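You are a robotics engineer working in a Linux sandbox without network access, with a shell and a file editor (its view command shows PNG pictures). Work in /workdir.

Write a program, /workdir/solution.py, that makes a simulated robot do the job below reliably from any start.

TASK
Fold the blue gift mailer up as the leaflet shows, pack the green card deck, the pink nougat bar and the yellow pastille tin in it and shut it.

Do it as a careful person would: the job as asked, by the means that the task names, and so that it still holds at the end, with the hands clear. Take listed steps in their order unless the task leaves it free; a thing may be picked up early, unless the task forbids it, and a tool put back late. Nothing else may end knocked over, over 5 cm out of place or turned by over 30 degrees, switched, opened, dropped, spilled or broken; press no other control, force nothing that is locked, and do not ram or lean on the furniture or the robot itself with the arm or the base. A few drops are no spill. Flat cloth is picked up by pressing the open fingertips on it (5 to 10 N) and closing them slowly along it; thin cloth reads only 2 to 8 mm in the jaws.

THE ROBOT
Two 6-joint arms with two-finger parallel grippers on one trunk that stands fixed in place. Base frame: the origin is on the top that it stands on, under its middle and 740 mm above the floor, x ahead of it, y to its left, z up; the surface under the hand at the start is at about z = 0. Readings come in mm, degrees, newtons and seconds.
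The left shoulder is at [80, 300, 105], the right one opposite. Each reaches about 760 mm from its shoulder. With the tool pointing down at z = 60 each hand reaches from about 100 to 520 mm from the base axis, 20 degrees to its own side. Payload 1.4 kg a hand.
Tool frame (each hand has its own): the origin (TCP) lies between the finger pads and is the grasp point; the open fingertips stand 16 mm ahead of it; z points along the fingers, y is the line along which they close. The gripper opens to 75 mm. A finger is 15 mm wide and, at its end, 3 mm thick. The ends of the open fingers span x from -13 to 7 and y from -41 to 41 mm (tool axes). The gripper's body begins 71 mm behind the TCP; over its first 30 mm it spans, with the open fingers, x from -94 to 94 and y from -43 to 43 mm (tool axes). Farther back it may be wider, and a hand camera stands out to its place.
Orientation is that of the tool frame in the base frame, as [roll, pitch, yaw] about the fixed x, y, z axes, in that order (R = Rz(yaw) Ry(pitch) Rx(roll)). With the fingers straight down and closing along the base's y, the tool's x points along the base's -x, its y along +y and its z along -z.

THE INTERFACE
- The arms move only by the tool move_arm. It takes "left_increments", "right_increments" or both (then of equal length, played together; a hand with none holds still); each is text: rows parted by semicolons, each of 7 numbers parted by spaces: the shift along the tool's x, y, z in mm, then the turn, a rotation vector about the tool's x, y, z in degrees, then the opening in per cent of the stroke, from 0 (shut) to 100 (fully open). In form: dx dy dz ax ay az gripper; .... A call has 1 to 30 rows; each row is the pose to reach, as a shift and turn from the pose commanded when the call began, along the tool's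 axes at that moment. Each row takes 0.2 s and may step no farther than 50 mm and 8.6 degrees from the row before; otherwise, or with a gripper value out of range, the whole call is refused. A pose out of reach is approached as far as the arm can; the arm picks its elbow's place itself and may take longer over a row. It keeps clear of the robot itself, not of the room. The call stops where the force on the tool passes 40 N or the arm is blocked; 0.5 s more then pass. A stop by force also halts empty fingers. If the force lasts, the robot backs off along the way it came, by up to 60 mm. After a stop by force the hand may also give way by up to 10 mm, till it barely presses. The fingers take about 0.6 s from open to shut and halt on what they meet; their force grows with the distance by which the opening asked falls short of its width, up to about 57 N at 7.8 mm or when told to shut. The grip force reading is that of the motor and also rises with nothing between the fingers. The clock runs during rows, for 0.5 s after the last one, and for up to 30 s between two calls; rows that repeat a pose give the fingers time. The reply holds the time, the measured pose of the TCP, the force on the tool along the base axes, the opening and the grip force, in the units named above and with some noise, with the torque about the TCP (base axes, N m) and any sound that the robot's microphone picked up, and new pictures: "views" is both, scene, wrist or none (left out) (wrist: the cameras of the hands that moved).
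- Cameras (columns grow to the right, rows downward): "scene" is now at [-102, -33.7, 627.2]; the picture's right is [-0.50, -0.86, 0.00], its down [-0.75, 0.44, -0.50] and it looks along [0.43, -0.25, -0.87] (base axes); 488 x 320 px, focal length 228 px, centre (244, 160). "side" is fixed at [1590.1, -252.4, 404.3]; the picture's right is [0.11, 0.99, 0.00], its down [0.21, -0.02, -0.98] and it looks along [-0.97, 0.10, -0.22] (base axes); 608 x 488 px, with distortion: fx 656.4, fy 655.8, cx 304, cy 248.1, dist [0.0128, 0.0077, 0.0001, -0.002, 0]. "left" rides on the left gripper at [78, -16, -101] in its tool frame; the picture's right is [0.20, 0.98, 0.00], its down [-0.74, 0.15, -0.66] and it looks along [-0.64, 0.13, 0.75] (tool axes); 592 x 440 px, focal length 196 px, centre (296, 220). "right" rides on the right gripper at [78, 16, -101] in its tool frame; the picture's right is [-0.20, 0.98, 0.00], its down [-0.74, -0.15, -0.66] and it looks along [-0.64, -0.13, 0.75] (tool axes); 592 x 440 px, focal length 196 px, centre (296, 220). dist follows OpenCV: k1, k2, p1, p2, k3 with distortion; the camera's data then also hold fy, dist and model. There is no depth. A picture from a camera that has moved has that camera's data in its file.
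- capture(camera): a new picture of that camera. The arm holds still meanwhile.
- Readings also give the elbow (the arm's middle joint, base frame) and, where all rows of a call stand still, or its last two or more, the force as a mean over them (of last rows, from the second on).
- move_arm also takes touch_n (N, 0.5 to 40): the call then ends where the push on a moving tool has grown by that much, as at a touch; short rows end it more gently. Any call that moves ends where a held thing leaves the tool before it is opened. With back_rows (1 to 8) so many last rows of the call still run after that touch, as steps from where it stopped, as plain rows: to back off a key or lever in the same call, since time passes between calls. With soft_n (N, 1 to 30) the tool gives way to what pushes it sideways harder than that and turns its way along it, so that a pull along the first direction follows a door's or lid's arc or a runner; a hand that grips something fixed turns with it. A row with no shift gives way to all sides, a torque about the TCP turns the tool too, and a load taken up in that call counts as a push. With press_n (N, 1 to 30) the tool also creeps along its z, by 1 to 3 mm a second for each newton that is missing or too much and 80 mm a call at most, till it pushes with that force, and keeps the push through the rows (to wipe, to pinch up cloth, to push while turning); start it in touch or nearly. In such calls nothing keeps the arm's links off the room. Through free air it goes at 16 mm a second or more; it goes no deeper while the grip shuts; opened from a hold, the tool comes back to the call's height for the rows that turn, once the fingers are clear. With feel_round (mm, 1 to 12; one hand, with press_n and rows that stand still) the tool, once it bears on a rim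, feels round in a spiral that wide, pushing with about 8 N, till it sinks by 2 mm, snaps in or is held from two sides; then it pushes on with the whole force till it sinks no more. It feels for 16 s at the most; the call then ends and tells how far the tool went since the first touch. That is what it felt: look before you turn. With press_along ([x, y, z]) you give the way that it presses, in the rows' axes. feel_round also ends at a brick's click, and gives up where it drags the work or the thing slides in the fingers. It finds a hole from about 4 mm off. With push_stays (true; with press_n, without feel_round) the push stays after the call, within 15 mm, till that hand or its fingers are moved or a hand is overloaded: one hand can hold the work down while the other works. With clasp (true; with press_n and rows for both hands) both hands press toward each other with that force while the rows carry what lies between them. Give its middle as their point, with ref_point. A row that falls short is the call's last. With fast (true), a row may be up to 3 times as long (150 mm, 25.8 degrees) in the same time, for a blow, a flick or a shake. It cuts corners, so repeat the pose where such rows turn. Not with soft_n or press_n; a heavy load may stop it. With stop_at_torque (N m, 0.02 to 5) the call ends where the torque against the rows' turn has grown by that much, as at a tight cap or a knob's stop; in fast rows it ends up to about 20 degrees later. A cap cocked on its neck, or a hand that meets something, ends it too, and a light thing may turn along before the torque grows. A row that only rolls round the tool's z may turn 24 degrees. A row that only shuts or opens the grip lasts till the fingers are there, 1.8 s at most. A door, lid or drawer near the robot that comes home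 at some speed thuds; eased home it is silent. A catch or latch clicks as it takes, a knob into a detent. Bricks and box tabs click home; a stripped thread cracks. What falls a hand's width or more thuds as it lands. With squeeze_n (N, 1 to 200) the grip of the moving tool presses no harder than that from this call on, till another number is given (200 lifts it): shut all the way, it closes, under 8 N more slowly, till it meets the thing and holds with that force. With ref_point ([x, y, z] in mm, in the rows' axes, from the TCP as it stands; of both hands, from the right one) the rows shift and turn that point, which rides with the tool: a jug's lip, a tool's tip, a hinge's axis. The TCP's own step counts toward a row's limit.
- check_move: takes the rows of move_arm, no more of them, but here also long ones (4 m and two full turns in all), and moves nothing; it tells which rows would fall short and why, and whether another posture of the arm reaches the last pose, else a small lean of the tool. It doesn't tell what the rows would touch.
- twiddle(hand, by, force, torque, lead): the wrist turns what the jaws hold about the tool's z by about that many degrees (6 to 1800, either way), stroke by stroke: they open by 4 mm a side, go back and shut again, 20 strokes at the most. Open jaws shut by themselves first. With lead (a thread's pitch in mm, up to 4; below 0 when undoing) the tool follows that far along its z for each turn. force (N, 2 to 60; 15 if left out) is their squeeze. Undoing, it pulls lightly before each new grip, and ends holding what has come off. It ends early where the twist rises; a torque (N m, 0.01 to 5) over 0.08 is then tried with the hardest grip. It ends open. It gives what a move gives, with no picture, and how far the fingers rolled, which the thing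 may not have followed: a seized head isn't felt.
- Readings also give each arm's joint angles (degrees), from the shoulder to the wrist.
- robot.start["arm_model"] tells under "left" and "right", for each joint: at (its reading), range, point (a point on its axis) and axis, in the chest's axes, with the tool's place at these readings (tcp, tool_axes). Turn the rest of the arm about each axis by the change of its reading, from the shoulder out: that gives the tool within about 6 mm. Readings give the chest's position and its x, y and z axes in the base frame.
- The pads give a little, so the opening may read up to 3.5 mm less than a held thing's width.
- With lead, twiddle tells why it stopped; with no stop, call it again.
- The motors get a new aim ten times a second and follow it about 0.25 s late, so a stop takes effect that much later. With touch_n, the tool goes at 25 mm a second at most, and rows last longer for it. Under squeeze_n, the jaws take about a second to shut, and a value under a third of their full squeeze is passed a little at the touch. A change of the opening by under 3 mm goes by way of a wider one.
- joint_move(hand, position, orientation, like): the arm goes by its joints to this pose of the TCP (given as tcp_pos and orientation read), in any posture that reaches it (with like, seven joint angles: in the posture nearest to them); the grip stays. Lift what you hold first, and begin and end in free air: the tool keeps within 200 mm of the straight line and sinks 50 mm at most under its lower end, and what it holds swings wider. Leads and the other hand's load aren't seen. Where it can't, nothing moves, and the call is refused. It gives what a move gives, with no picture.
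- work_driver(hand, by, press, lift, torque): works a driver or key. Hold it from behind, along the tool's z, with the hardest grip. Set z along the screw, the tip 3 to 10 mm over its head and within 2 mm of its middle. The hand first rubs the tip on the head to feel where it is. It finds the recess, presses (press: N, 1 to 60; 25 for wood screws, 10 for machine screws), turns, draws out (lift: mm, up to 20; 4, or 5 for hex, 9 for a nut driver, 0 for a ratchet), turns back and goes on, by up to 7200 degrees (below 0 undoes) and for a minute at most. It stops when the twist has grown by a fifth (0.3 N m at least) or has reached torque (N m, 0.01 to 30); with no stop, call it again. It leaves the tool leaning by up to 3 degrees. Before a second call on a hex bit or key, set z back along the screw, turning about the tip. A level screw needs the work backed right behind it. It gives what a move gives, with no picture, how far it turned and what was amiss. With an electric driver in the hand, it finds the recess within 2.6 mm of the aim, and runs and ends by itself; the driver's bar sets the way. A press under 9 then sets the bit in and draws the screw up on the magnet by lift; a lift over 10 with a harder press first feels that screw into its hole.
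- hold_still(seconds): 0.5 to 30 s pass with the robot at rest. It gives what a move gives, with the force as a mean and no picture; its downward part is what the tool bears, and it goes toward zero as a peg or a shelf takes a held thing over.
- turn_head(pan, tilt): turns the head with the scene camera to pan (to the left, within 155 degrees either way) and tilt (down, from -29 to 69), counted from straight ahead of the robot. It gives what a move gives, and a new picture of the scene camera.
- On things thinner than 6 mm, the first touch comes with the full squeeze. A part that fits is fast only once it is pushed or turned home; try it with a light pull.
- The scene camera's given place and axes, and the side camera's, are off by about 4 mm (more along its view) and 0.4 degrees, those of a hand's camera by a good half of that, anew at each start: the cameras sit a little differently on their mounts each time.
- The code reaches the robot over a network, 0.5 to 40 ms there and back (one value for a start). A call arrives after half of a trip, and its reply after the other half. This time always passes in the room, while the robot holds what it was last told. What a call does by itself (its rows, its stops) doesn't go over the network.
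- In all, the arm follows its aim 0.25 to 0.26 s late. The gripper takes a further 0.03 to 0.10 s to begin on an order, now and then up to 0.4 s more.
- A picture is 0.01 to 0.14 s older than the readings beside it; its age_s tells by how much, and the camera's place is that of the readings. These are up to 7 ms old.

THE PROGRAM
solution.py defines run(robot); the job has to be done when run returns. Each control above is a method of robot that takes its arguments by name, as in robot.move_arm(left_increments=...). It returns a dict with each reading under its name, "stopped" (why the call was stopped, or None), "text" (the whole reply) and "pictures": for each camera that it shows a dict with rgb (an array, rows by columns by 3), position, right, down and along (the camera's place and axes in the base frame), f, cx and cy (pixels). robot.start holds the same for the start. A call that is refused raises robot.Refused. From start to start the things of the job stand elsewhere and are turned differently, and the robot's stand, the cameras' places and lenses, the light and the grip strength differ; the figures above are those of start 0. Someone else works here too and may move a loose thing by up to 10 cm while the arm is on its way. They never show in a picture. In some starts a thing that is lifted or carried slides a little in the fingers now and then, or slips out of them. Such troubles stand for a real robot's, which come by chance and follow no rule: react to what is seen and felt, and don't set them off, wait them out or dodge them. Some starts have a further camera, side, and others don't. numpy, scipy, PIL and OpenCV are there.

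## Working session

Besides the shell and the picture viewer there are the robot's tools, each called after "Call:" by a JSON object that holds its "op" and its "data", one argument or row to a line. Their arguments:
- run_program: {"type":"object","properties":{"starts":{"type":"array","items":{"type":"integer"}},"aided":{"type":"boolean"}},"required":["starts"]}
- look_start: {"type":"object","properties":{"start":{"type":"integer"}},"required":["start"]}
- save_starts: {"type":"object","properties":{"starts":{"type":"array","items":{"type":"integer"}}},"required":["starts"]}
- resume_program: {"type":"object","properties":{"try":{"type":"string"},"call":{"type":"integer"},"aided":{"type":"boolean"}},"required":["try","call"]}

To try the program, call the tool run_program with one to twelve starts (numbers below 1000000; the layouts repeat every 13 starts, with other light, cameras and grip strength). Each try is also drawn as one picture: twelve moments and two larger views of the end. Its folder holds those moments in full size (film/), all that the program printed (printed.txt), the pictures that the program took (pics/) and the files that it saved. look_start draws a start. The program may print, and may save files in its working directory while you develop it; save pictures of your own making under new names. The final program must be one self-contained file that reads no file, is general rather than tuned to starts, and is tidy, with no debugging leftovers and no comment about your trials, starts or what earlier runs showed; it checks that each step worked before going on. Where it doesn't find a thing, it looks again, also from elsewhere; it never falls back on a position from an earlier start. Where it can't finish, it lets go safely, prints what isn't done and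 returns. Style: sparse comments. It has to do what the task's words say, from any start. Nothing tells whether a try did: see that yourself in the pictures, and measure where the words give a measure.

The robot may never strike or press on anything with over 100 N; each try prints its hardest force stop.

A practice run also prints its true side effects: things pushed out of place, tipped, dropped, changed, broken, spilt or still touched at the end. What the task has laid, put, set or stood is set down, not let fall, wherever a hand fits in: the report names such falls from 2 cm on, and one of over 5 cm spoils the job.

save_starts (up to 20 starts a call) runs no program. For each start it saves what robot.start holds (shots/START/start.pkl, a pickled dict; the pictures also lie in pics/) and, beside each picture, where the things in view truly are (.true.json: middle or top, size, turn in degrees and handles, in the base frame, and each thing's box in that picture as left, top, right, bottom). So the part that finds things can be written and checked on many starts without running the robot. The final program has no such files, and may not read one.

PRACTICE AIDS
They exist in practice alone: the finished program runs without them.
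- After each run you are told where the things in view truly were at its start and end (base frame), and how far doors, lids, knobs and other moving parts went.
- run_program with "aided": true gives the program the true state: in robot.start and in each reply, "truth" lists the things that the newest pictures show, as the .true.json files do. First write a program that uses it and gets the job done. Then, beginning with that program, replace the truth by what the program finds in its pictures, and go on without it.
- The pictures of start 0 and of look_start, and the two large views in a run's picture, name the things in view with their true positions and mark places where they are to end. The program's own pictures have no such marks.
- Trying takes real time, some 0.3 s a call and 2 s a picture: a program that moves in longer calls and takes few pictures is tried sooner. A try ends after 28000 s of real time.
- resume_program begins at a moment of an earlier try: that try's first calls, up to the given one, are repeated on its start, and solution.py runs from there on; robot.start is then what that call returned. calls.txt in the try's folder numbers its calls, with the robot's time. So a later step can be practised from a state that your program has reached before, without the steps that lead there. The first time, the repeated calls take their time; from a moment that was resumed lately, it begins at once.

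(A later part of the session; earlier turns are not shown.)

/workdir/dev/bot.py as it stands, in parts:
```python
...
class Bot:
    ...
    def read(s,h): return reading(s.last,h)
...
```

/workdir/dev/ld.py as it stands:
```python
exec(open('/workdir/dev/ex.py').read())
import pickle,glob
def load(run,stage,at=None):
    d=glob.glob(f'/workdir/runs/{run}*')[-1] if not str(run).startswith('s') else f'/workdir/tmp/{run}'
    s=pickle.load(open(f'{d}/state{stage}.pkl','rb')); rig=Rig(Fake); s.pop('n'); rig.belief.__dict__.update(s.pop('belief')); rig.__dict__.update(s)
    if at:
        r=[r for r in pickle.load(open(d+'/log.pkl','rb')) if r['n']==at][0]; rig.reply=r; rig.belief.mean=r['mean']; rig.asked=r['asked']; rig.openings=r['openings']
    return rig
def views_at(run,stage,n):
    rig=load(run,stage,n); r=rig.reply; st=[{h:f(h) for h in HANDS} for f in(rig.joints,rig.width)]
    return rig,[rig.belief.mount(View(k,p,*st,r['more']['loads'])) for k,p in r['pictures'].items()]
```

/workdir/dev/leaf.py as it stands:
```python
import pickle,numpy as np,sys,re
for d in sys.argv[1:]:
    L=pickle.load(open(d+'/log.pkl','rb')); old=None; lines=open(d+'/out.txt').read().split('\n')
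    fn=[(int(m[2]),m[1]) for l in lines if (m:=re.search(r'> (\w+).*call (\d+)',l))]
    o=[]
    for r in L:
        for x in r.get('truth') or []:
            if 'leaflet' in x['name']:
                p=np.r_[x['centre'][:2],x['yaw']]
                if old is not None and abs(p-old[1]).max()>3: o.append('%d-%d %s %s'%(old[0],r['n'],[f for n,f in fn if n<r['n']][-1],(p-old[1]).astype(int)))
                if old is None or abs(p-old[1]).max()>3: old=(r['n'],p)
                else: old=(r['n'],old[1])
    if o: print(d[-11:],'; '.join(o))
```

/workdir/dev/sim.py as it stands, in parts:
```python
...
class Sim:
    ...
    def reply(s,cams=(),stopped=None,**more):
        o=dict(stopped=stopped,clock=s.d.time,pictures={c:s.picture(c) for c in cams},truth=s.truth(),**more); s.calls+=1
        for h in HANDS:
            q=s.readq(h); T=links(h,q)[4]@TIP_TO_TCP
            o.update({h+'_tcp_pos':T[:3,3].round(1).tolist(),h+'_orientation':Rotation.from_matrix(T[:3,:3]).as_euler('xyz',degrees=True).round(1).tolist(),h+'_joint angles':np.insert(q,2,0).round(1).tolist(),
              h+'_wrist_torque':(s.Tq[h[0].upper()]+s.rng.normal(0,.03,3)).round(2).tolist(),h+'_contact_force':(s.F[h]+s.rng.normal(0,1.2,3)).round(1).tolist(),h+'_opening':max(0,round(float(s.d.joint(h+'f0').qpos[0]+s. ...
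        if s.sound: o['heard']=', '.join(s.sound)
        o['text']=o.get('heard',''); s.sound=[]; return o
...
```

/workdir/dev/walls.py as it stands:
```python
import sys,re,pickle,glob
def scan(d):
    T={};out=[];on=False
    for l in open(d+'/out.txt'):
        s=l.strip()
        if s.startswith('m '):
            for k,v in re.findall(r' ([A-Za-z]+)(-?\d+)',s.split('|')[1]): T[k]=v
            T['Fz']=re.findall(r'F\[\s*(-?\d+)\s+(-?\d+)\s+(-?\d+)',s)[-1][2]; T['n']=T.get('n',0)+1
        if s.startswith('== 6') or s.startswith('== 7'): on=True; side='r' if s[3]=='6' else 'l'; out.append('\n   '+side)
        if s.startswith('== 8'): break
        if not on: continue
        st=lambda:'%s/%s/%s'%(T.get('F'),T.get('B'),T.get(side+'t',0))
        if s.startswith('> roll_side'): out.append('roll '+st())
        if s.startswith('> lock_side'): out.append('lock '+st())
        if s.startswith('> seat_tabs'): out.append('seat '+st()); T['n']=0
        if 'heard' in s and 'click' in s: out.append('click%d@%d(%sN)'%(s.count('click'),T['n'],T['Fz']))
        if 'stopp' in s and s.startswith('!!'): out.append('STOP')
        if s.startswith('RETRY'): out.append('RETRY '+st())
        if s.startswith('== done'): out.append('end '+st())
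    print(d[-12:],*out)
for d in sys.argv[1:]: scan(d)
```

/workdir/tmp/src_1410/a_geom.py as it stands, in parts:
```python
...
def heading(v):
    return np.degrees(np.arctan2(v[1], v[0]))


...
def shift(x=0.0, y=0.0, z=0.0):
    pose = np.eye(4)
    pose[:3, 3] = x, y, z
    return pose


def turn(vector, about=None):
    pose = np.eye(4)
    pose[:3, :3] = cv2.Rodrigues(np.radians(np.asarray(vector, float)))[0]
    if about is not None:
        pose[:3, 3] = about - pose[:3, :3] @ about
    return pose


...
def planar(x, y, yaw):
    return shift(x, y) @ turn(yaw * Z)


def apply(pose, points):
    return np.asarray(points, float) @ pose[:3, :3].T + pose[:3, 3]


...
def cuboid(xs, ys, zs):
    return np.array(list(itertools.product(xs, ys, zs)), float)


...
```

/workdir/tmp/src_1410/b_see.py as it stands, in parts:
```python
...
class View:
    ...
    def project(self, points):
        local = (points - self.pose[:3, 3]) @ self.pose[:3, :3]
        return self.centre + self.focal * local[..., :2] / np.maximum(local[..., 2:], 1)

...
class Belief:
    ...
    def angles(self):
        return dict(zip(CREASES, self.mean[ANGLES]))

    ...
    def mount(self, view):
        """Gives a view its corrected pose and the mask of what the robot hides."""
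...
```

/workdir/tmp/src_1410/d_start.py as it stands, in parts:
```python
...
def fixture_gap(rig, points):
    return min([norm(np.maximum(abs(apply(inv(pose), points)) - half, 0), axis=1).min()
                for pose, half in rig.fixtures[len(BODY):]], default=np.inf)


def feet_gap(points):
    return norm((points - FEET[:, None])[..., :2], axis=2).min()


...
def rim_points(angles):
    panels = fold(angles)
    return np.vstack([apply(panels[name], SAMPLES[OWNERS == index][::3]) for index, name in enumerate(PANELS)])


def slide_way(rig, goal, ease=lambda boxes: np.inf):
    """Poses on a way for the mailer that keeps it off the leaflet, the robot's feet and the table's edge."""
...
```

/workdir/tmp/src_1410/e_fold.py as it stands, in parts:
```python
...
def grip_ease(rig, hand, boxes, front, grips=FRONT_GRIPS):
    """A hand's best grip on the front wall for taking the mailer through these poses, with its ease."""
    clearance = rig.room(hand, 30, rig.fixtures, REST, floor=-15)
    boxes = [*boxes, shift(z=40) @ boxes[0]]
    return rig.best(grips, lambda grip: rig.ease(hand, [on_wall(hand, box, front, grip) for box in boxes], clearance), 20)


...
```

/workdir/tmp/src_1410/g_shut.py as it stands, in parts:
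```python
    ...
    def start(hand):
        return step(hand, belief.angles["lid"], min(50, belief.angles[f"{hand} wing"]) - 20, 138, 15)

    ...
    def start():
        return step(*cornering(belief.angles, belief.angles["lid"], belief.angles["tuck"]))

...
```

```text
truly, parts that move: blue gift mailer left lid wing turns from 90 (shut) to 0 (open) degrees: 0 at the start, -1.3 to 106.2 on the way, 88.7 at the end; blue gift mailer tuck flap turns from 90 (shut) to 0 (open) degrees: -0 at the start, -0 to 97.7 on the way, 32.6 at the end; blue gift mailer lid turns from 90 (shut) to 0 (open) degrees: -0 at the start, -1.7 to 87.2 on the way, 62.5 at the end; blue gift mailer left back ear turns from 90 (shut) to 0 (open) degrees: 0 at the start, 0 to 152.7 on the way, 89.5 at the end; blue gift mailer back wall turns from 90 (shut) to 0 (open) degrees: -0 at the start, -0 to 134.2 on the way, 91.1 at the end; blue gift mailer right inner wall turns from 90 (shut) to 0 (open) degrees: 0 at the start, 0 to 110.4 on the way, 91.2 at the end; blue gift mailer right lid wing turns from 90 (shut) to 0 (open) degrees: 0 at the start, -1.5 to 110.8 on the way, 88.8 at the end; blue gift mailer right wall top turns from 90 (shut) to 0 (open) degrees: 0 at the start, -0.3 to 99.1 on the way, 88.2 at the end
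failed

start 89: the program ran to its end; ended at 738 s after 326 calls; force stops 1, the hardest at 40 N; side effects: gift leaflet on the floor; picture: runs/085_start89/film.png
truly, at the start (base frame, mm): blue gift mailer middle [185.0, 198.0, 2.0], turned -91.0 degrees; green card deck middle [435.0, 529.0, 8.0], turned 139.0 degrees; blue gift mailer inside top [189.0, 198.0, 3.0], turned -91.0 degrees; pink nougat bar middle [271.0, -62.0, 8.0], turned -112.0 degrees; yellow pastille tin middle [122.0, -116.0, 8.0], turned 124.0 degrees; blue gift mailer left lid wing middle [367.0, 303.0, 2.0], turned to 0.0 degrees (shut 90.0, open 0.0); blue gift mailer lid middle [365.0, 194.0, 2.0], turned to -0.0 degrees (shut 90.0, open 0.0); mailer leaflet middle [428.0, -171.0, 133.0], turned -91.0 degrees; blue gift mailer tuck flap middle [450.0, 192.0, 2.0], turned to -0.0 degrees (shut 90.0, open 0.0); blue gift mailer left back ear middle [277.0, 310.0, 2.0], turned to 0.0 degrees (shut 90.0, open 0.0); blue gift mailer back wall middle [276.0, 196.0, 2.0], turned to -0.0 degrees (shut 90.0, open 0.0); blue gift mailer left outer wall middle [188.0, 328.0, 2.0], turned to -0.0 degrees (shut 90.0, open 0.0); blue gift mailer right lid wing middle [362.0, 85.0, 2.0], turned to 0.0 degrees (shut 90.0, open 0.0); blue gift mailer left wall top middle [189.0, 368.0, 2.0], turned to 0.0 degrees (shut 90.0, open 0.0); blue gift mailer left inner wall middle [190.0, 407.0, 2.0], turned to 0.0 degrees (shut 90.0, open 0.0); blue gift mailer right back ear middle [272.0, 82.0, 2.0], turned to 0.0 degrees (shut 90.0, open 0.0)
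truly, at the end (base frame, mm): blue gift mailer middle [220.0, 279.0, 46.0], turned -92.0 degrees; green card deck middle [100.0, 510.0, 8.0], turned 30.0 degrees; blue gift mailer inside top [224.0, 279.0, 44.0], turned -92.0 degrees; pink nougat bar middle [244.0, -363.0, 8.0], turned -95.0 degrees; yellow pastille tin middle [3.0, 549.0, 8.0], turned 31.0 degrees; blue gift mailer left front ear middle [233.0, 369.0, 109.0], turned to 87.1 degrees (shut 90.0, open 0.0); blue gift mailer front wall middle [209.0, 279.0, 122.0], turned to 65.5 degrees (shut 90.0, open 0.0); blue gift mailer left outer wall middle [226.0, 409.0, 47.0], turned to 0.6 degrees (shut 90.0, open 0.0); blue gift mailer left wall top middle [229.0, 449.0, 47.0], turned to 1.0 degrees (shut 90.0, open 0.0); blue gift mailer left back ear middle [290.0, 367.0, 26.0], turned to 88.4 degrees (shut 90.0, open 0.0); blue gift mailer left inner wall middle [232.0, 488.0, 48.0], turned to 1.1 degrees (shut 90.0, open 0.0); blue gift mailer back wall middle [288.0, 276.0, 2.0], turned to 56.0 degrees (shut 90.0, open 0.0); blue gift mailer right front ear middle [225.0, 188.0, 108.0], turned to 89.1 degrees (shut 90.0, open 0.0); blue gift mailer left lid wing middle [380.0, 381.0, 3.0], turned to 1.1 degrees (shut 90.0, open 0.0); blue gift mailer lid middle [376.0, 272.0, 2.0], turned to -0.3 degrees (shut 90.0, open 0.0); blue gift mailer right back ear middle [282.0, 186.0, 26.0], turned to 88.5 degrees (shut 90.0, open 0.0)
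truly, parts that move: blue gift mailer left lid wing turns from 90 (shut) to 0 (open) degrees: 0 at the start, 0 to 1.4 on the way, 1.1 at the end; blue gift mailer lid turns from 90 (shut) to 0 (open) degrees: -0 at the start, -4.5 to 10 on the way, -0.3 at the end; blue gift mailer tuck flap turns from 90 (shut) to 0 (open) degrees: -0 at the start, -0 to 2.9 on the way, 1.1 at the end; blue gift mailer left back ear turns from 90 (shut) to 0 (open) degrees: 0 at the start, 0 to 155.4 on the way, 88.4 at the end; blue gift mailer back wall turns from 90 (shut) to 0 (open) degrees: -0 at the start, -0 to 127.1 on the way, 56 at the end; blue gift mailer left outer wall turns from 90 (shut) to 0 (open) degrees: -0 at the start, -0 to 12.2 on the way, 0.6 at the end; blue gift mailer right lid wing turns from 90 (shut) to 0 (open) degrees: 0 at the start, -1.4 to 1.3 on the way, 0.9 at the end; blue gift mailer left wall top turns from 90 (shut) to 0 (open) degrees: 0 at the start, -0.3 to 1 on the way, 1 at the end
failed
```

```bash
cd /workdir; N=6 ./sum runs/085_*; python dev/leaf.py runs/085_* | cut -c1-300; python dev/walls.py runs/085_* | cut -c1-220
```

```text
runs/085_start77: 5 call 244 t562 cpu4 FAILED Trouble('the mailer is not as it should be')
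   RETRY [fold_side:2120, lock_side:2077, gauge:1122, check:1117] the mailer is not as it should be
   RETRY [recover:2433, measure_afresh:2410, check:1117] the mailer is not as it should be
   RETRY [recover:2433, measure_afresh:2410, check:1117] the mailer is not as it should be
   RETRY [recover:2433, measure_afresh:2410, check:1117] the mailer is not as it should be
runs/085_start79: 16 call 476 t1014 cpu0 ALL DONE
runs/085_start80: 0 call 32 t58 cpu12 FAILED Trouble('the left hand cannot reach its place')
   RETRY [raise_front:1534, clear_area:1315, park:1298, set_down:1233, travel:962, reach:811] the left hand cannot reach its place
   RETRY [raise_front:1534, clear_area:1315, park:1298, set_down:1233, travel:962, reach:811] the left hand cannot reach its place
   RETRY [raise_front:1534, clear_area:1315, park:1298, set_down:1233, travel:962, reach:811] the left hand cannot reach its place
runs/085_start81: 14 call 460 t967 cpu2 FAILED Trouble('the lid does not stay folded')
   RETRY [fold_side:2109, set_up_side:1984, tip_over:1958, rows:780, reach:811] the left hand cannot reach its place
runs/085_start82: 5 call 234 t567 cpu47 FAILED Trouble('the mailer is not as it should be')
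   RETRY [fold_side:2113, stand_side:2007, bear_evenly:1894] the left hand slipped off the ears
   RETRY [recover:2433, measure_afresh:2410, check:1117] the mailer is not as it should be
   RETRY [recover:2433, measure_afresh:2410, check:1117] the mailer is not as it should be
   RETRY [recover:2433, measure_afresh:2410, check:1117] the mailer is not as it should be
runs/085_start83: 16 call 436 t894 cpu0 ALL DONE
runs/085_start84: 16 call 447 t918 cpu0 ALL DONE
runs/085_start85: 16 call 475 t1029 cpu0 ALL DONE
runs/085_start86: 16 call 438 t907 cpu0 ALL DONE
   RETRY [raise_front:1535, slide:1401, check:1117] the mailer is not as it should be
runs/085_start87: 16 call 440 t966 cpu0 ALL DONE
runs/085_start88: 14 call 501 t1081 cpu1 FAILED Trouble('the lid does not stay folded')
   RETRY [raise_front:1536, fold_front:1521] no finger got under the front wall
runs/085_start89: 5 call 246 t589 cpu58 FAILED Trouble('the mailer is not as it should be')
   RETRY [fold_ears:1857, fold_ear:1844, travel:966] stopped in row 14 (right hand): the force on the tool passed its limit at 40 N (the readings are from after the stop)
   RETRY [fold_side:2113, stand_side:2007, bear_evenly:1894] the left hand slipped off the ears
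   RETRY [recover:2433, measure_afresh:2410, check:1117] the mailer is not as it should be
   RETRY [recover:2433, measure_afresh:2410, check:1117] the mailer is not as it should be
   RETRY [recover:2433, measure_afresh:2410, check:1117] the mailer is not as it should be
085_start82 154-162 bring [   0 -106    5]
085_start88 515-523 view_profile [ 6 -2 -1]; 528-536 view_profile [12 -4 -3]
085_start89 149-157 bring [ -15 -133   14]; 175-201 fold_ear [ 14 -17  -2]
/085_start77 
   r roll 88/87/52 lock 88/87/99 seat 88/87/87 RETRY 84/84/88 RETRY 78/69/56 RETRY 78/69/56 RETRY 78/69/56
/085_start79 
   r roll 90/86/52 lock 90/86/95 seat 90/84/69 click2@4(18N) end 90/84/89 
   l roll 88/84/48 lock 86/84/90 seat 91/84/69 click2@1(12N) end 91/84/85
/085_start80
/085_start81 
   r roll 86/90/53 lock 86/90/96 seat 86/90/70 click2@1(11N) end 86/90/85 
   l RETRY 84/90/0 roll 84/90/49 lock 84/90/93 seat 89/90/69 click2@3(13N) end 85/90/91
/085_start82 
   r RETRY 66/70/2 RETRY 66/55/2 RETRY 66/55/2 RETRY 66/55/2
/085_start83 
   r roll 89/86/52 lock 89/86/94 seat 89/83/70 click2@1(13N) end 89/83/87 
   l roll 89/83/48 lock 89/83/90 seat 89/83/70 click2@3(16N) end 89/83/88
/085_start84 
   r roll 90/87/52 lock 90/87/99 seat 90/87/70 click2@1(10N) end 90/87/90 
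   l roll 86/87/50 lock 86/87/95 STOP click2@43(1N) seat 90/87/81 end 86/87/87
/085_start85 
   r roll 89/88/50 lock 89/88/99 seat 89/88/70 click2@3(13N) end 89/88/90 
   l roll 84/87/46 lock 84/87/90 seat 90/87/70 click2@3(16N) end 90/87/88
/085_start86 
   r roll 89/89/48 lock 89/89/97 click2@168(0N) seat 89/89/84 end 89/89/89 
   l roll 86/87/47 lock 86/87/93 seat 91/87/70 click2@1(18N) end 88/87/88
/085_start87 
   r roll 90/90/50 lock 90/90/99 seat 90/90/79 click2@3(19N) end 88/90/90 
   l roll 86/86/49 lock 86/86/91 seat 90/86/70 click2@3(18N) end 86/86/90
/085_start88 
   r roll 89/90/50 lock 89/90/99 seat 86/90/70 click2@1(16N) end 86/90/88 
   l roll 85/90/49 lock 85/90/92 click2@44(0N) seat 90/90/82 end 85/88/92
/085_start89 
   r RETRY 67/66/1 RETRY 67/56/1 RETRY 67/56/1 RETRY 67/56/1
```

```bash
cd /workdir; awk '/== 3 /,/== done 3/' runs/085_start89/out.txt | head -22 | cut -c1-200; awk '/== 3 /,/== done 3/' runs/085_start82/out.txt | head -16 | cut -c1-200; ls runs/085_start89 | grep 'ov_1[456]' | tr '\n' ' '; ls runs/085_start89/pics | grep '^1[45].*png' | tr '\n' ' '
```

```text
== 3 fold the back wall up
m 146 t342 r d[0 1 1] F[ 0  2 -2] o0.0 | 241 182 2 -89 0
m 147 t346 l d[-1  0 -1] F[0 1 1] o0.0 | 241 182 2 -89 0
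> locate_leaflet call 147 t346
near [172.  29.   0. -87.] 3s ease 15
> bring right [172.  29.   0. -87.] call 149 t349
 m 150 t358 r d[ 2 -1  0] F[0 0 1] o34.1 | 241 182 2 -89 0
 fit 151 r 0.92 box [242.8 184.4 -88.7] err [1.8 2.4 0.3] z2 t0 F 75/75 B 44/46 L 5/1 rw 5/1
 m 152 t361 r d[0 0 1] F[0 0 0] o2.6 | 242 182 2 -88 0
 m 153 t365 r d[-2  0  0] F[-2 -1  0] o2.6 | 169 27 2 -86 0 B44
 fit 155 sr 0.80 box [171.6  28.9 -86.1] err [ 2.6  1.9 -0.1] z2 t0 F 76/75 B 43/44 L 6/0 rw 6/1
m 156 t368 r d[0 1 0] F[-1  0 -2] o33.7 | 169 27 2 -86 0
m 157 t372 r d[1 1 2] F[0 0 0] o51.7 | 169 27 2 -86 0
m 158 t373 r d[0 1 3] F[ 0 -1  2] o51.7 | 169 27 2 -86 0
m 159 t374 r d[-1  1  3] F[-2  0  1] o51.7 | 169 27 2 -86 0
m 160 t374 r d[0 1 5] F[ 1  1 14] o51.7 | 169 27 2 -86 0
m 161 t375 r d[-3  2  3] F[1 1 9] o51.7 | 169 27 2 -86 0
m 162 t376 r d[-8 -2  3] F[ 0  1 10] o51.7 | 169 27 2 -86 0
m 163 t378 l d[-1  1  1] F[-1  0  1] o0.0 | 169 27 2 -86 0
fit 166 slr 0.88 box [169.9  28.1 -85.6] err [0.9 1.1 0.4] z2 t0 F 75/75 B 44/44 L 4/0 lw -2/0
m 167 t380 l d[ 0  1 -1] F[0 0 0] o0.0 | 169 27 2 -86 0 T1
m 168 t387 l d[ 6 -3  3] F[2 1 1] o0.0 | 155 24 2 -82 0 B127 L2
== 3 fold the back wall up
m 151 t342 r d[1 2 0] F[1 0 1] o0.0 | 218 160 2 -93 0
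m 152 t346 l d[-1 -1  3] F[-1  0  1] o0.0 | 218 160 2 -93 0
> locate_leaflet call 152 t346
near [170.  27.   0. -88.] 4s ease 15
> bring right [170.  27.   0. -88.] call 154 t349
 m 155 t359 r d[ 0  0 -1] F[-1 -2  0] o34.0 | 218 160 2 -93 0
 fit 156 r 0.98 box [226.1 162.5 -95.2] err [ 8.1  2.5 -2.2] z2 t0 F 76/75 B 50/51 L 3/1 rw 9/1
 m 157 t363 r d[0 0 0] F[0 1 2] o2.6 | 217 159 2 -94 0
 m 158 t366 r d[-2  4  1] F[-1  2  0] o2.8 | 160 28 3 -85 1 B45
 fit 160 sr 0.64 box [169.   29.9 -87.2] err [ 9.   1.9 -2.2] z3 t1 F 76/75 B 50/45 L 4/1 rw 9/1
 fit 160 sr 0.65 box [167.8  30.8 -87. ] err [ 7.8  2.8 -2. ] z3 t1 F 76/75 B 49/45 L 4/1 rw 10/1
 fit 160 sr 0.65 box [167.7  31.3 -87.1] err [ 7.7  3.3 -2.1] z3 t1 F 76/75 B 49/45 L 5/1 rw 10/1
 fit 160 sr 0.65 box [168.8  30.6 -87.3] err [ 8.8  2.6 -2.3] z3 t1 F 76/75 B 49/45 L 5/1 rw 10/1
m 161 t371 r d[ 1  1 -2] F[ 0  0 -1] o33.6 | 160 28 2 -85 0
m 162 t376 r d[1 1 2] F[-1 -1  1] o51.6 | 160 28 2 -85 0
ov_145_l.jpg ov_145_r.jpg ov_145_s.jpg ov_151_r.jpg ov_155_r.jpg ov_155_s.jpg ov_166_l.jpg ov_166_r.jpg ov_166_s.jpg 141_right.png 145_scene.png 146_right.png 158_scene.png 159_left.png 
```

```bash
cd /workdir; cat > tmp/t.py <<'E'
exec(open('dev/ld.py').read())
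np.set_printoptions(precision=1,suppress=True,linewidth=200)
ims=[]
for run,n in (('085_start89',148),('085_start89',154)):
    rig,vs=views_at(run,4,n); v=vs[0]
    pose,half=rig.fixtures[-1]
    im=cv2.resize(v.rgb[...,::-1].astype(np.uint8),None,fx=2,fy=2,interpolation=cv2.INTER_CUBIC)
    for p in v.project(apply(pose,cuboid((-1,1),(-1,1),(1,))*half)): cv2.circle(im,tuple(np.int32(2*p)),3,(0,0,255),-1)
    ims.append(im)
    print(pose[:3,3], fixture_gap(rig,apply(rig.belief.box,rim_points(rig.belief.angles))))
cv2.imwrite('tmp/a.png',np.vstack(ims))
rig=load('085_start89',4,149)
way=slide_way(rig,planar(172,29,-87),lambda boxes: grip_ease(rig, 'right', boxes, rig.belief.angles["front"])[0])
for b in way: print(b[:2,3],round(heading(b[:,0])),round(fixture_gap(rig,apply(b,rim_points(rig.belief.angles)))),round(feet_gap(apply(b,rim_points(rig.belief.angles)))))
E
rm -f tmp/a.png; python tmp/t.py
```

```text
[ 475.1 -177.5   96.6] 15.150543986993066
[ 475.1 -177.5   96.6] 54.26559881483195
[240.4 184.1] -87 15 104
[229.1 160.4] -87 21 95
[218.8 138.5] -87 28 89
[209.3 118.5] -87 33 88
[200.8 100.3] -87 35 82
[193.3  84.1] -87 41 74
[186.7  69.7] -87 45 68
[181.   57.2] -87 50 62
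[176.2  46.6] -87 53 59
[172.4  37.8] -87 56 58
[169.5  30.9] -87 58 58
[167.6  25.9] -87 59 60
[166.6  22.8] -87 60 61
[166.6  21.5] -87 60 61
[167.4  22.1] -87 59 62
[169.2  24.6] -87 58 61
[172.  29.] -87 56 61
```

View /workdir/tmp/a.png

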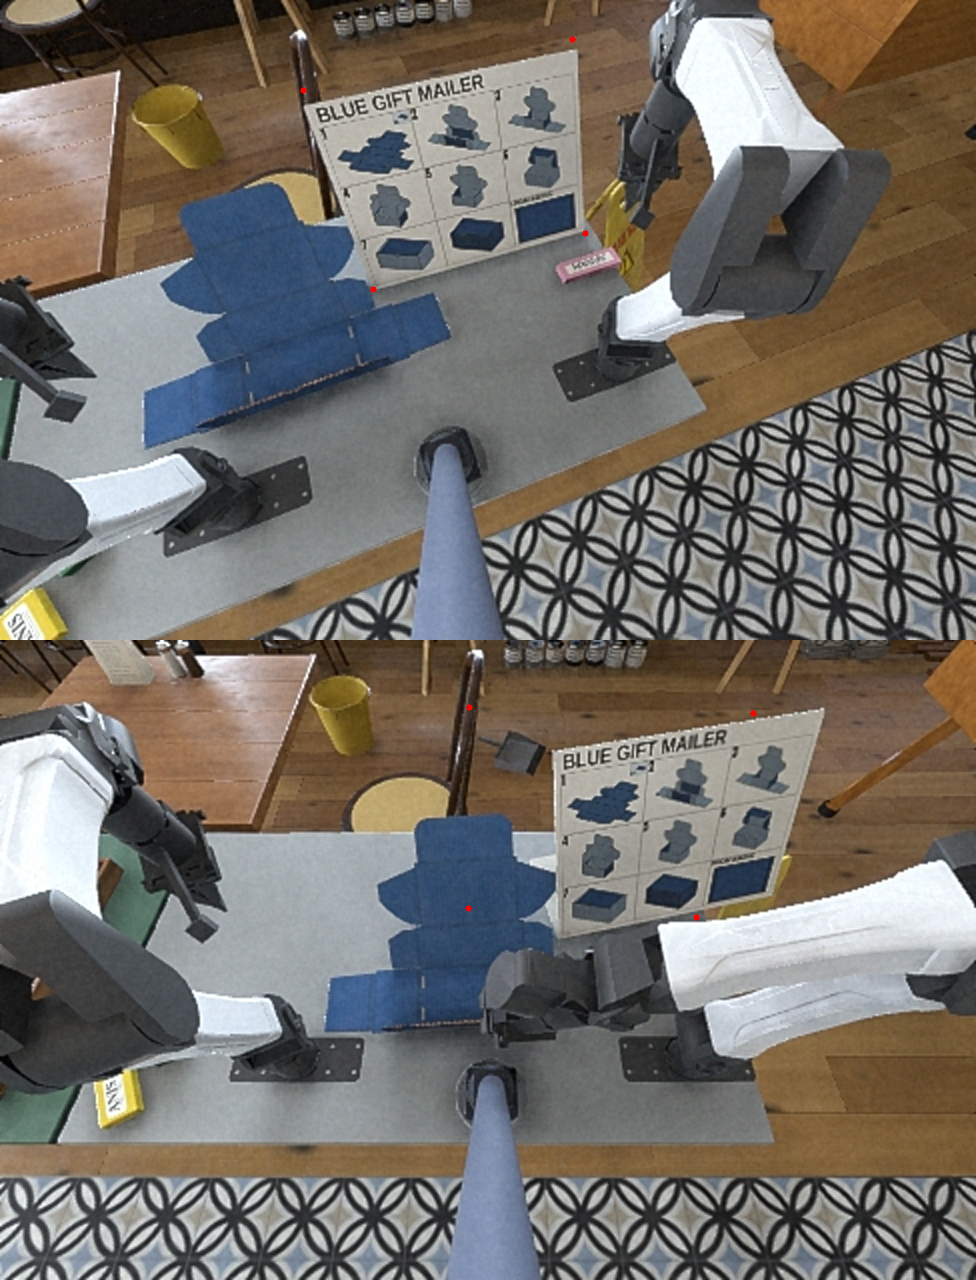

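```bash
cd /workdir; cat > tmp/t.py <<'E'
exec(open('dev/ld.py').read())
import json,os
ims=[]
for s in (1,2,3,4,6,9,10,11,14,15,16,17,19,22,23,24):
    st=pickle.load(open(f'shots/{s}/start.pkl','rb'))
    T=[t for f in glob.glob(f'shots/{s}/pics/*.true.json') for t in (lambda j: j if isinstance(j,list) else j.get('things',[]))(json.load(open(f))) if 'leaflet' in t['name']]
    if not T or 'side' not in st['pictures']: continue
    t=T[0]; c=t.get('centre') or t.get('middle'); P=planar(c[0],c[1],t['yaw'])
    p=st['pictures']['side']; im=cv2.resize(np.uint8(p['rgb'])[...,::-1],None,fx=2,fy=2,interpolation=cv2.INTER_CUBIC)
    def pr(X):
        d=X-p['position']; z=d@np.array(p['along']); return np.c_[p['cx']+p['f']*(d@np.array(p['right']))/z,p['cy']+p['f']*(d@np.array(p['down']))/z]
    for tilt,col in ((55,(0,0,255)),(60,(0,255,0))):
        q=pr(apply(P@shift(y=-96.5)@turn(tilt*X),cuboid((-210,210),(0,304),(0,))))*2
        for a in q: cv2.circle(im,tuple(np.int32(a)),3,col,-1)
    if q.min()<0 or q[:,0].max()>im.shape[1] or q[:,1].max()>im.shape[0]: continue
    lo=np.maximum(0,q.min(0)-40).astype(int); hi=(q.max(0)+40).astype(int)
    cr=im[lo[1]:hi[1],lo[0]:hi[0]]; k=420/max(cr.shape); cr=cv2.resize(cr,None,fx=k,fy=k); o=np.zeros((421,421,3),np.uint8); o[:cr.shape[0],:cr.shape[1]]=cr; ims.append(o); print(s,t)
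ims+=[ims[0]*0]*6
cv2.imwrite('tmp/a.png',np.vstack([np.hstack(ims[:3]),np.hstack(ims[3:6])]))
E
rm -f tmp/a.png; python tmp/t.py | cut -c1-200
```

```text
1 {'name': 'mailer leaflet', 'centre': [438.0, -273.0, 133.0], 'size': [420.0, 193.0, 265.0], 'yaw': -89.0, 'tilt': 0, 'foot_top_z': [0.0, 265.0], 'box': [205, 104, 353, 242]}
2 {'name': 'mailer leaflet', 'centre': [434.0, -320.0, 133.0], 'size': [420.0, 193.0, 265.0], 'yaw': -90.0, 'tilt': 0, 'foot_top_z': [0.0, 265.0], 'box': [361, 171, 598, 379]}
3 {'name': 'mailer leaflet', 'centre': [428.0, -342.0, 133.0], 'size': [420.0, 193.0, 265.0], 'yaw': -94.0, 'tilt': 0, 'foot_top_z': [0.0, 265.0], 'box': [345, 164, 592, 377]}
9 {'name': 'mailer leaflet', 'centre': [442.0, -349.0, 133.0], 'size': [420.0, 193.0, 265.0], 'yaw': -90.0, 'tilt': 0, 'foot_top_z': [0.0, 265.0], 'box': [348, 159, 589, 364]}
11 {'name': 'mailer leaflet', 'centre': [428.0, -171.0, 133.0], 'size': [420.0, 193.0, 265.0], 'yaw': -91.0, 'tilt': 0, 'foot_top_z': [0.0, 265.0], 'box': [326, 186, 500, 335]}
14 {'name': 'mailer leaflet', 'centre': [438.0, -273.0, 133.0], 'size': [420.0, 193.0, 265.0], 'yaw': -89.0, 'tilt': 0, 'foot_top_z': [0.0, 265.0], 'box': [364, 197, 544, 368]}
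15 {'name': 'mailer leaflet', 'centre': [434.0, -320.0, 133.0], 'size': [420.0, 193.0, 265.0], 'yaw': -90.0, 'tilt': 0, 'foot_top_z': [0.0, 265.0], 'box': [256, 145, 379, 264]}
16 {'name': 'mailer leaflet', 'centre': [428.0, -342.0, 133.0], 'size': [420.0, 193.0, 265.0], 'yaw': -94.0, 'tilt': 0, 'foot_top_z': [0.0, 265.0], 'box': [346, 193, 521, 356]}
19 {'name': 'mailer leaflet', 'centre': [434.0, -370.0, 133.0], 'size': [420.0, 193.0, 265.0], 'yaw': -90.0, 'tilt': 0, 'foot_top_z': [0.0, 265.0], 'box': [351, 168, 596, 381]}
23 {'name': 'mailer leaflet', 'centre': [432.0, -257.0, 133.0], 'size': [420.0, 193.0, 265.0], 'yaw': -88.0, 'tilt': 0, 'foot_top_z': [0.0, 265.0], 'box': [239, 134, 367, 250]}
24 {'name': 'mailer leaflet', 'centre': [428.0, -171.0, 133.0], 'size': [420.0, 193.0, 265.0], 'yaw': -91.0, 'tilt': 0, 'foot_top_z': [0.0, 265.0], 'box': [349, 207, 509, 371]}
```

View /workdir/tmp/a.png

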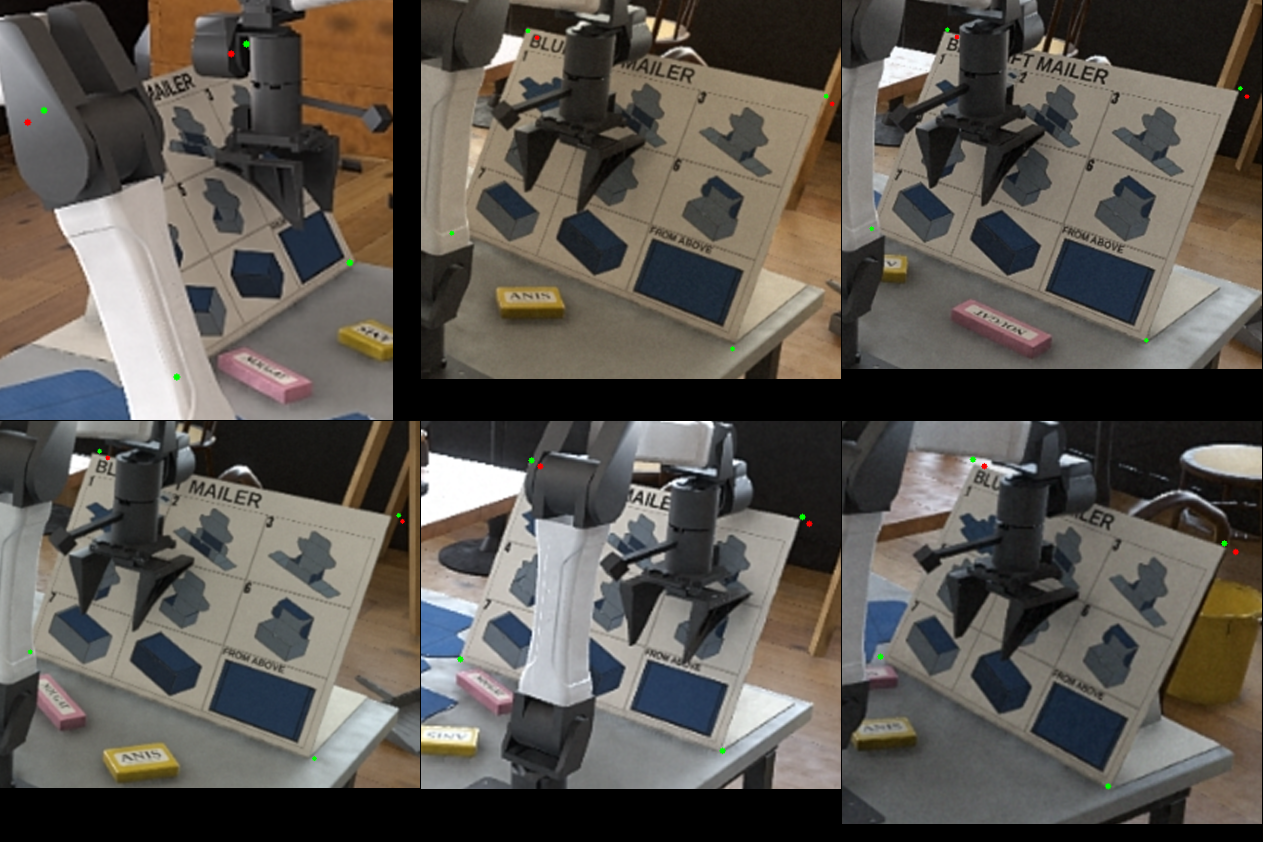

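```bash
cd /workdir; cat > tmp/t.py <<'E'
exec(open('dev/ld.py').read())
acc=[]
for run in ['085_start%d'%s for s in (79,80,81,82,84,87,88,89)]:
    rig,vs=views_at(run,1,6); v=vs[0]
    mean=load(run,1).belief.mean; rig.belief.mean=mean; v=rig.belief.mount(v)
    t=[x for x in rig.reply['truth'] if 'leaflet' in x['name']][0]
    P=planar(*t['centre'][:2],t['yaw'])@shift(y=-96.5)@turn(62*X)@shift(y=150)
    xs,ys=np.meshgrid(np.arange(-240,240,.5),np.arange(180,-180,-.5))
    px=v.project(apply(P,np.dstack([xs,ys,0*xs]))).astype(np.float32)
    acc.append(cv2.remap(np.float32(v.rgb),px[...,0],px[...,1],cv2.INTER_LINEAR))
im=np.uint8(np.mean(acc,0))[...,::-1].copy()
for x,y,_ in cuboid((-134, 0, 134), (-102, -11, 73), (0,)): cv2.circle(im,(int(2*(x+240)),int(2*(180-y))),3,(0,0,255),-1)
for x,y,_ in cuboid((-198, -67, 67, 198), (-140, -56, 29, 110), (0,)): cv2.circle(im,(int(2*(x+240)),int(2*(180-y))),3,(0,255,0),-1)
cv2.rectangle(im,(60,60),(900,660),(0,0,255)); cv2.imwrite('tmp/a.png',cv2.resize(im,None,fx=.7,fy=.7))
E
rm -f tmp/a.png; python tmp/t.py; awk '/== 6 /,0' runs/085_start82/out.txt | head -42 | cut -c1-215
```

```text
== 6 fold the right wall
> set_up_side right True call 234 t567
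 > tip_over right call 234 t567
  m 235 t571 l d[-2 -1  0] F[ 0 -1 -1] o33.6 | 212 31 2 -97 0
  near [ 198.   -1.    0. -105.] 5s ease 23
  > bring right [ 198.   -1.    0. -105.] .. ([ 30. -54.  51.   0.],[ 30. -54.  51.   0.]) call 235 t571
   m 236 t580 r d[ 0 -1 -1] F[ 0 -3 -1] o34.0 | 212 31 2 -97 0
   fit 237 r 0.82 box [217.1  33.  -96.8] err [5.1 2.  0.2] z2 t0 F 71/74 B 54/57 lfe 103/94 lbe 92/89 rfe 96/96 rbe 92/90
   m 238 t584 r d[1 0 0] F[ 0 -2  2] o2.6 | 212 31 2 -97 0 F70
   m 239 t587 r d[1 3 1] F[-1  2  4] o2.6 | 191 1 2 -104 0
   fit 241 sr 0.92 box [ 195.8    2.6 -104.3] err [ 4.8  1.6 -0.3] z2 t0 F 71/70 B 54/58 lfe 103/94 lbe 92/89 rfe 96/96 rbe 92/90 rw -3/1
  m 242 t594 r d[2 2 3] F[ 0 -1  3] o2.6 | 183 -43 78 -105 55 ro55
  m 243 t599 r d[1 0 1] F[ 0 -3  1] o2.6 | 191 -3 3 -105 1 B58 ro12 rt-2
  m 244 t601 r d[ 1  2 -1] F[ 0 -2 -1] o33.6 | 191 -3 2 -105 0
  > gauge right outer (0,60) right scene call 244 t601
   fit 246 rs 0.75 box [ 194.8    0.2 -104.6] err [3.8 3.2 0.4] z2 t0 F 71/70 B 54/58 lfe 103/94 lbe 92/89 rfe 96/96 rbe 92/90 rw -3/1 ro 14/14
   fit 246 rs 0.74 box [ 193.7   -1.2 -104.4] err [2.7 1.8 0.6] z2 t0 F 71/70 B 54/58 lfe 103/94 lbe 92/89 rfe 96/96 rbe 92/90 rw -4/1 ro 14/14
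   fit 246 rs 0.74 box [ 193.8   -1.5 -104.4] err [2.8 1.5 0.6] z2 t0 F 71/70 B 55/58 lfe 103/94 lbe 92/89 rfe 96/96 rbe 92/90 rw -4/1 ro 14/14
   fit 246 rs 0.74 box [ 194.2   -0.8 -104.4] err [3.2 2.2 0.6] z2 t0 F 71/70 B 55/58 lfe 103/94 lbe 92/89 rfe 96/96 rbe 92/90 rw -5/1 ro 14/14
  < gauge 13.9
 near [ 248.  125.    0. -103.] 31s ease 8
 > bring right [ 248.  125.    0. -103.] call 246 t601
  m 247 t633 r d[0 0 0] F[0 2 1] o33.6 | 191 -3 2 -105 0
  fit 248 r 0.74 box [ 194.4   -0.1 -104.6] err [3.4 2.9 0.4] z2 t0 F 71/70 B 54/58 lfe 103/94 lbe 92/89 rfe 96/96 rbe 92/89 ro 14/14
  fit 249 rs 0.78 box [ 196.2    1.1 -105.6] err [ 5.2  4.1 -0.6] z2 t0 F 71/70 B 55/58 lfe 104/94 lbe 92/89 rfe 96/96 rbe 93/89 rw 3/1 ro 14/14
  fit 249 rs 0.79 box [ 196.4    1.1 -105.6] err [ 5.4  4.1 -0.6] z2 t0 F 70/70 B 55/58 lfe 105/94 lbe 92/89 rfe 96/96 rbe 93/89 rw 6/1 ro 14/14
  fit 249 rs 0.80 box [ 196.4    1.  -105.6] err [ 5.4  4.  -0.6] z2 t0 F 70/70 B 55/58 lfe 106/94 lbe 92/89 rfe 96/96 rbe 93/89 rw 7/1 ro 14/14
  m 250 t639 r d[ 1 -1  0] F[-1 -1  2] o2.8 | 190 -3 2 -105 0
  m 251 t644 r d[-1  2  1] F[0 4 2] o2.8 | 238 127 2 -102 0 ro20
  fit 253 sr 0.85 box [ 245.4  127.5 -101.2] err [7.4 0.5 0.8] z2 t0 F 71/70 B 55/59 lfe 103/94 lbe 92/89 rfe 95/96 rbe 93/89 rw 5/1 ro 14/20
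 > brace_walls left call 253 t644
  m 254 t646 r d[0 4 2] F[-2 -2  0] o2.8 | 240 129 2 -102 0 F89
  > draw_back_wall left call 254 t646
   m 255 t651 l d[-1  0  0] F[0 0 0] o63.6 | 240 129 2 -102 0
   fit 257 lr 0.65 box [ 246.2  128.2 -101.6] err [ 6.2 -0.8  0.4] z2 t0 F 91/89 B 55/59 lfe 103/94 lbe 92/89 rfe 95/96 rbe 92/89 rw 8/1 ro 15/20
   fit 258 lrs 0.70 box [ 246.4  129.7 -101.5] err [6.4 0.7 0.5] z2 t0 F 90/89 B 55/59 lfe 103/94 lbe 92/89 rfe 96/96 rbe 91/89 rw 8/1 ro 15/20
   fit 258 lrs 0.73 box [ 246.   129.8 -101.4] err [6.  0.8 0.6] z2 t0 F 90/89 B 55/59 lfe 103/94 lbe 92/89 rfe 96/96 rbe 90/89 rw 8/1 ro 16/20
   fit 258 lrs 0.76 box [ 245.9  130.4 -101.5] err [5.9 1.4 0.5] z2 t0 F 90/89 B 55/59 lfe 103/94 lbe 92/89 rfe 95/96 rbe 88/89 rw 7/1 ro 17/20
   m 259 t657 l d[10 -7 10] F[1 1 8] o63.6 | 240 129 2 -102 0 B92 L-1 lbe91 lw-1
   m 260 t658 l d[ 12 -13  17] F[ 1 -2  9] o63.8 | 240 129 2 -102 0
  m 261 t659 l d[ 12 -13  18] F[ 0  0 12] o63.8 | 240 129 2 -102 0
  m 262 t659 l d[ 12 -14  17] F[ 2  0 14] o63.6 | 240 129 2 -102 0
```

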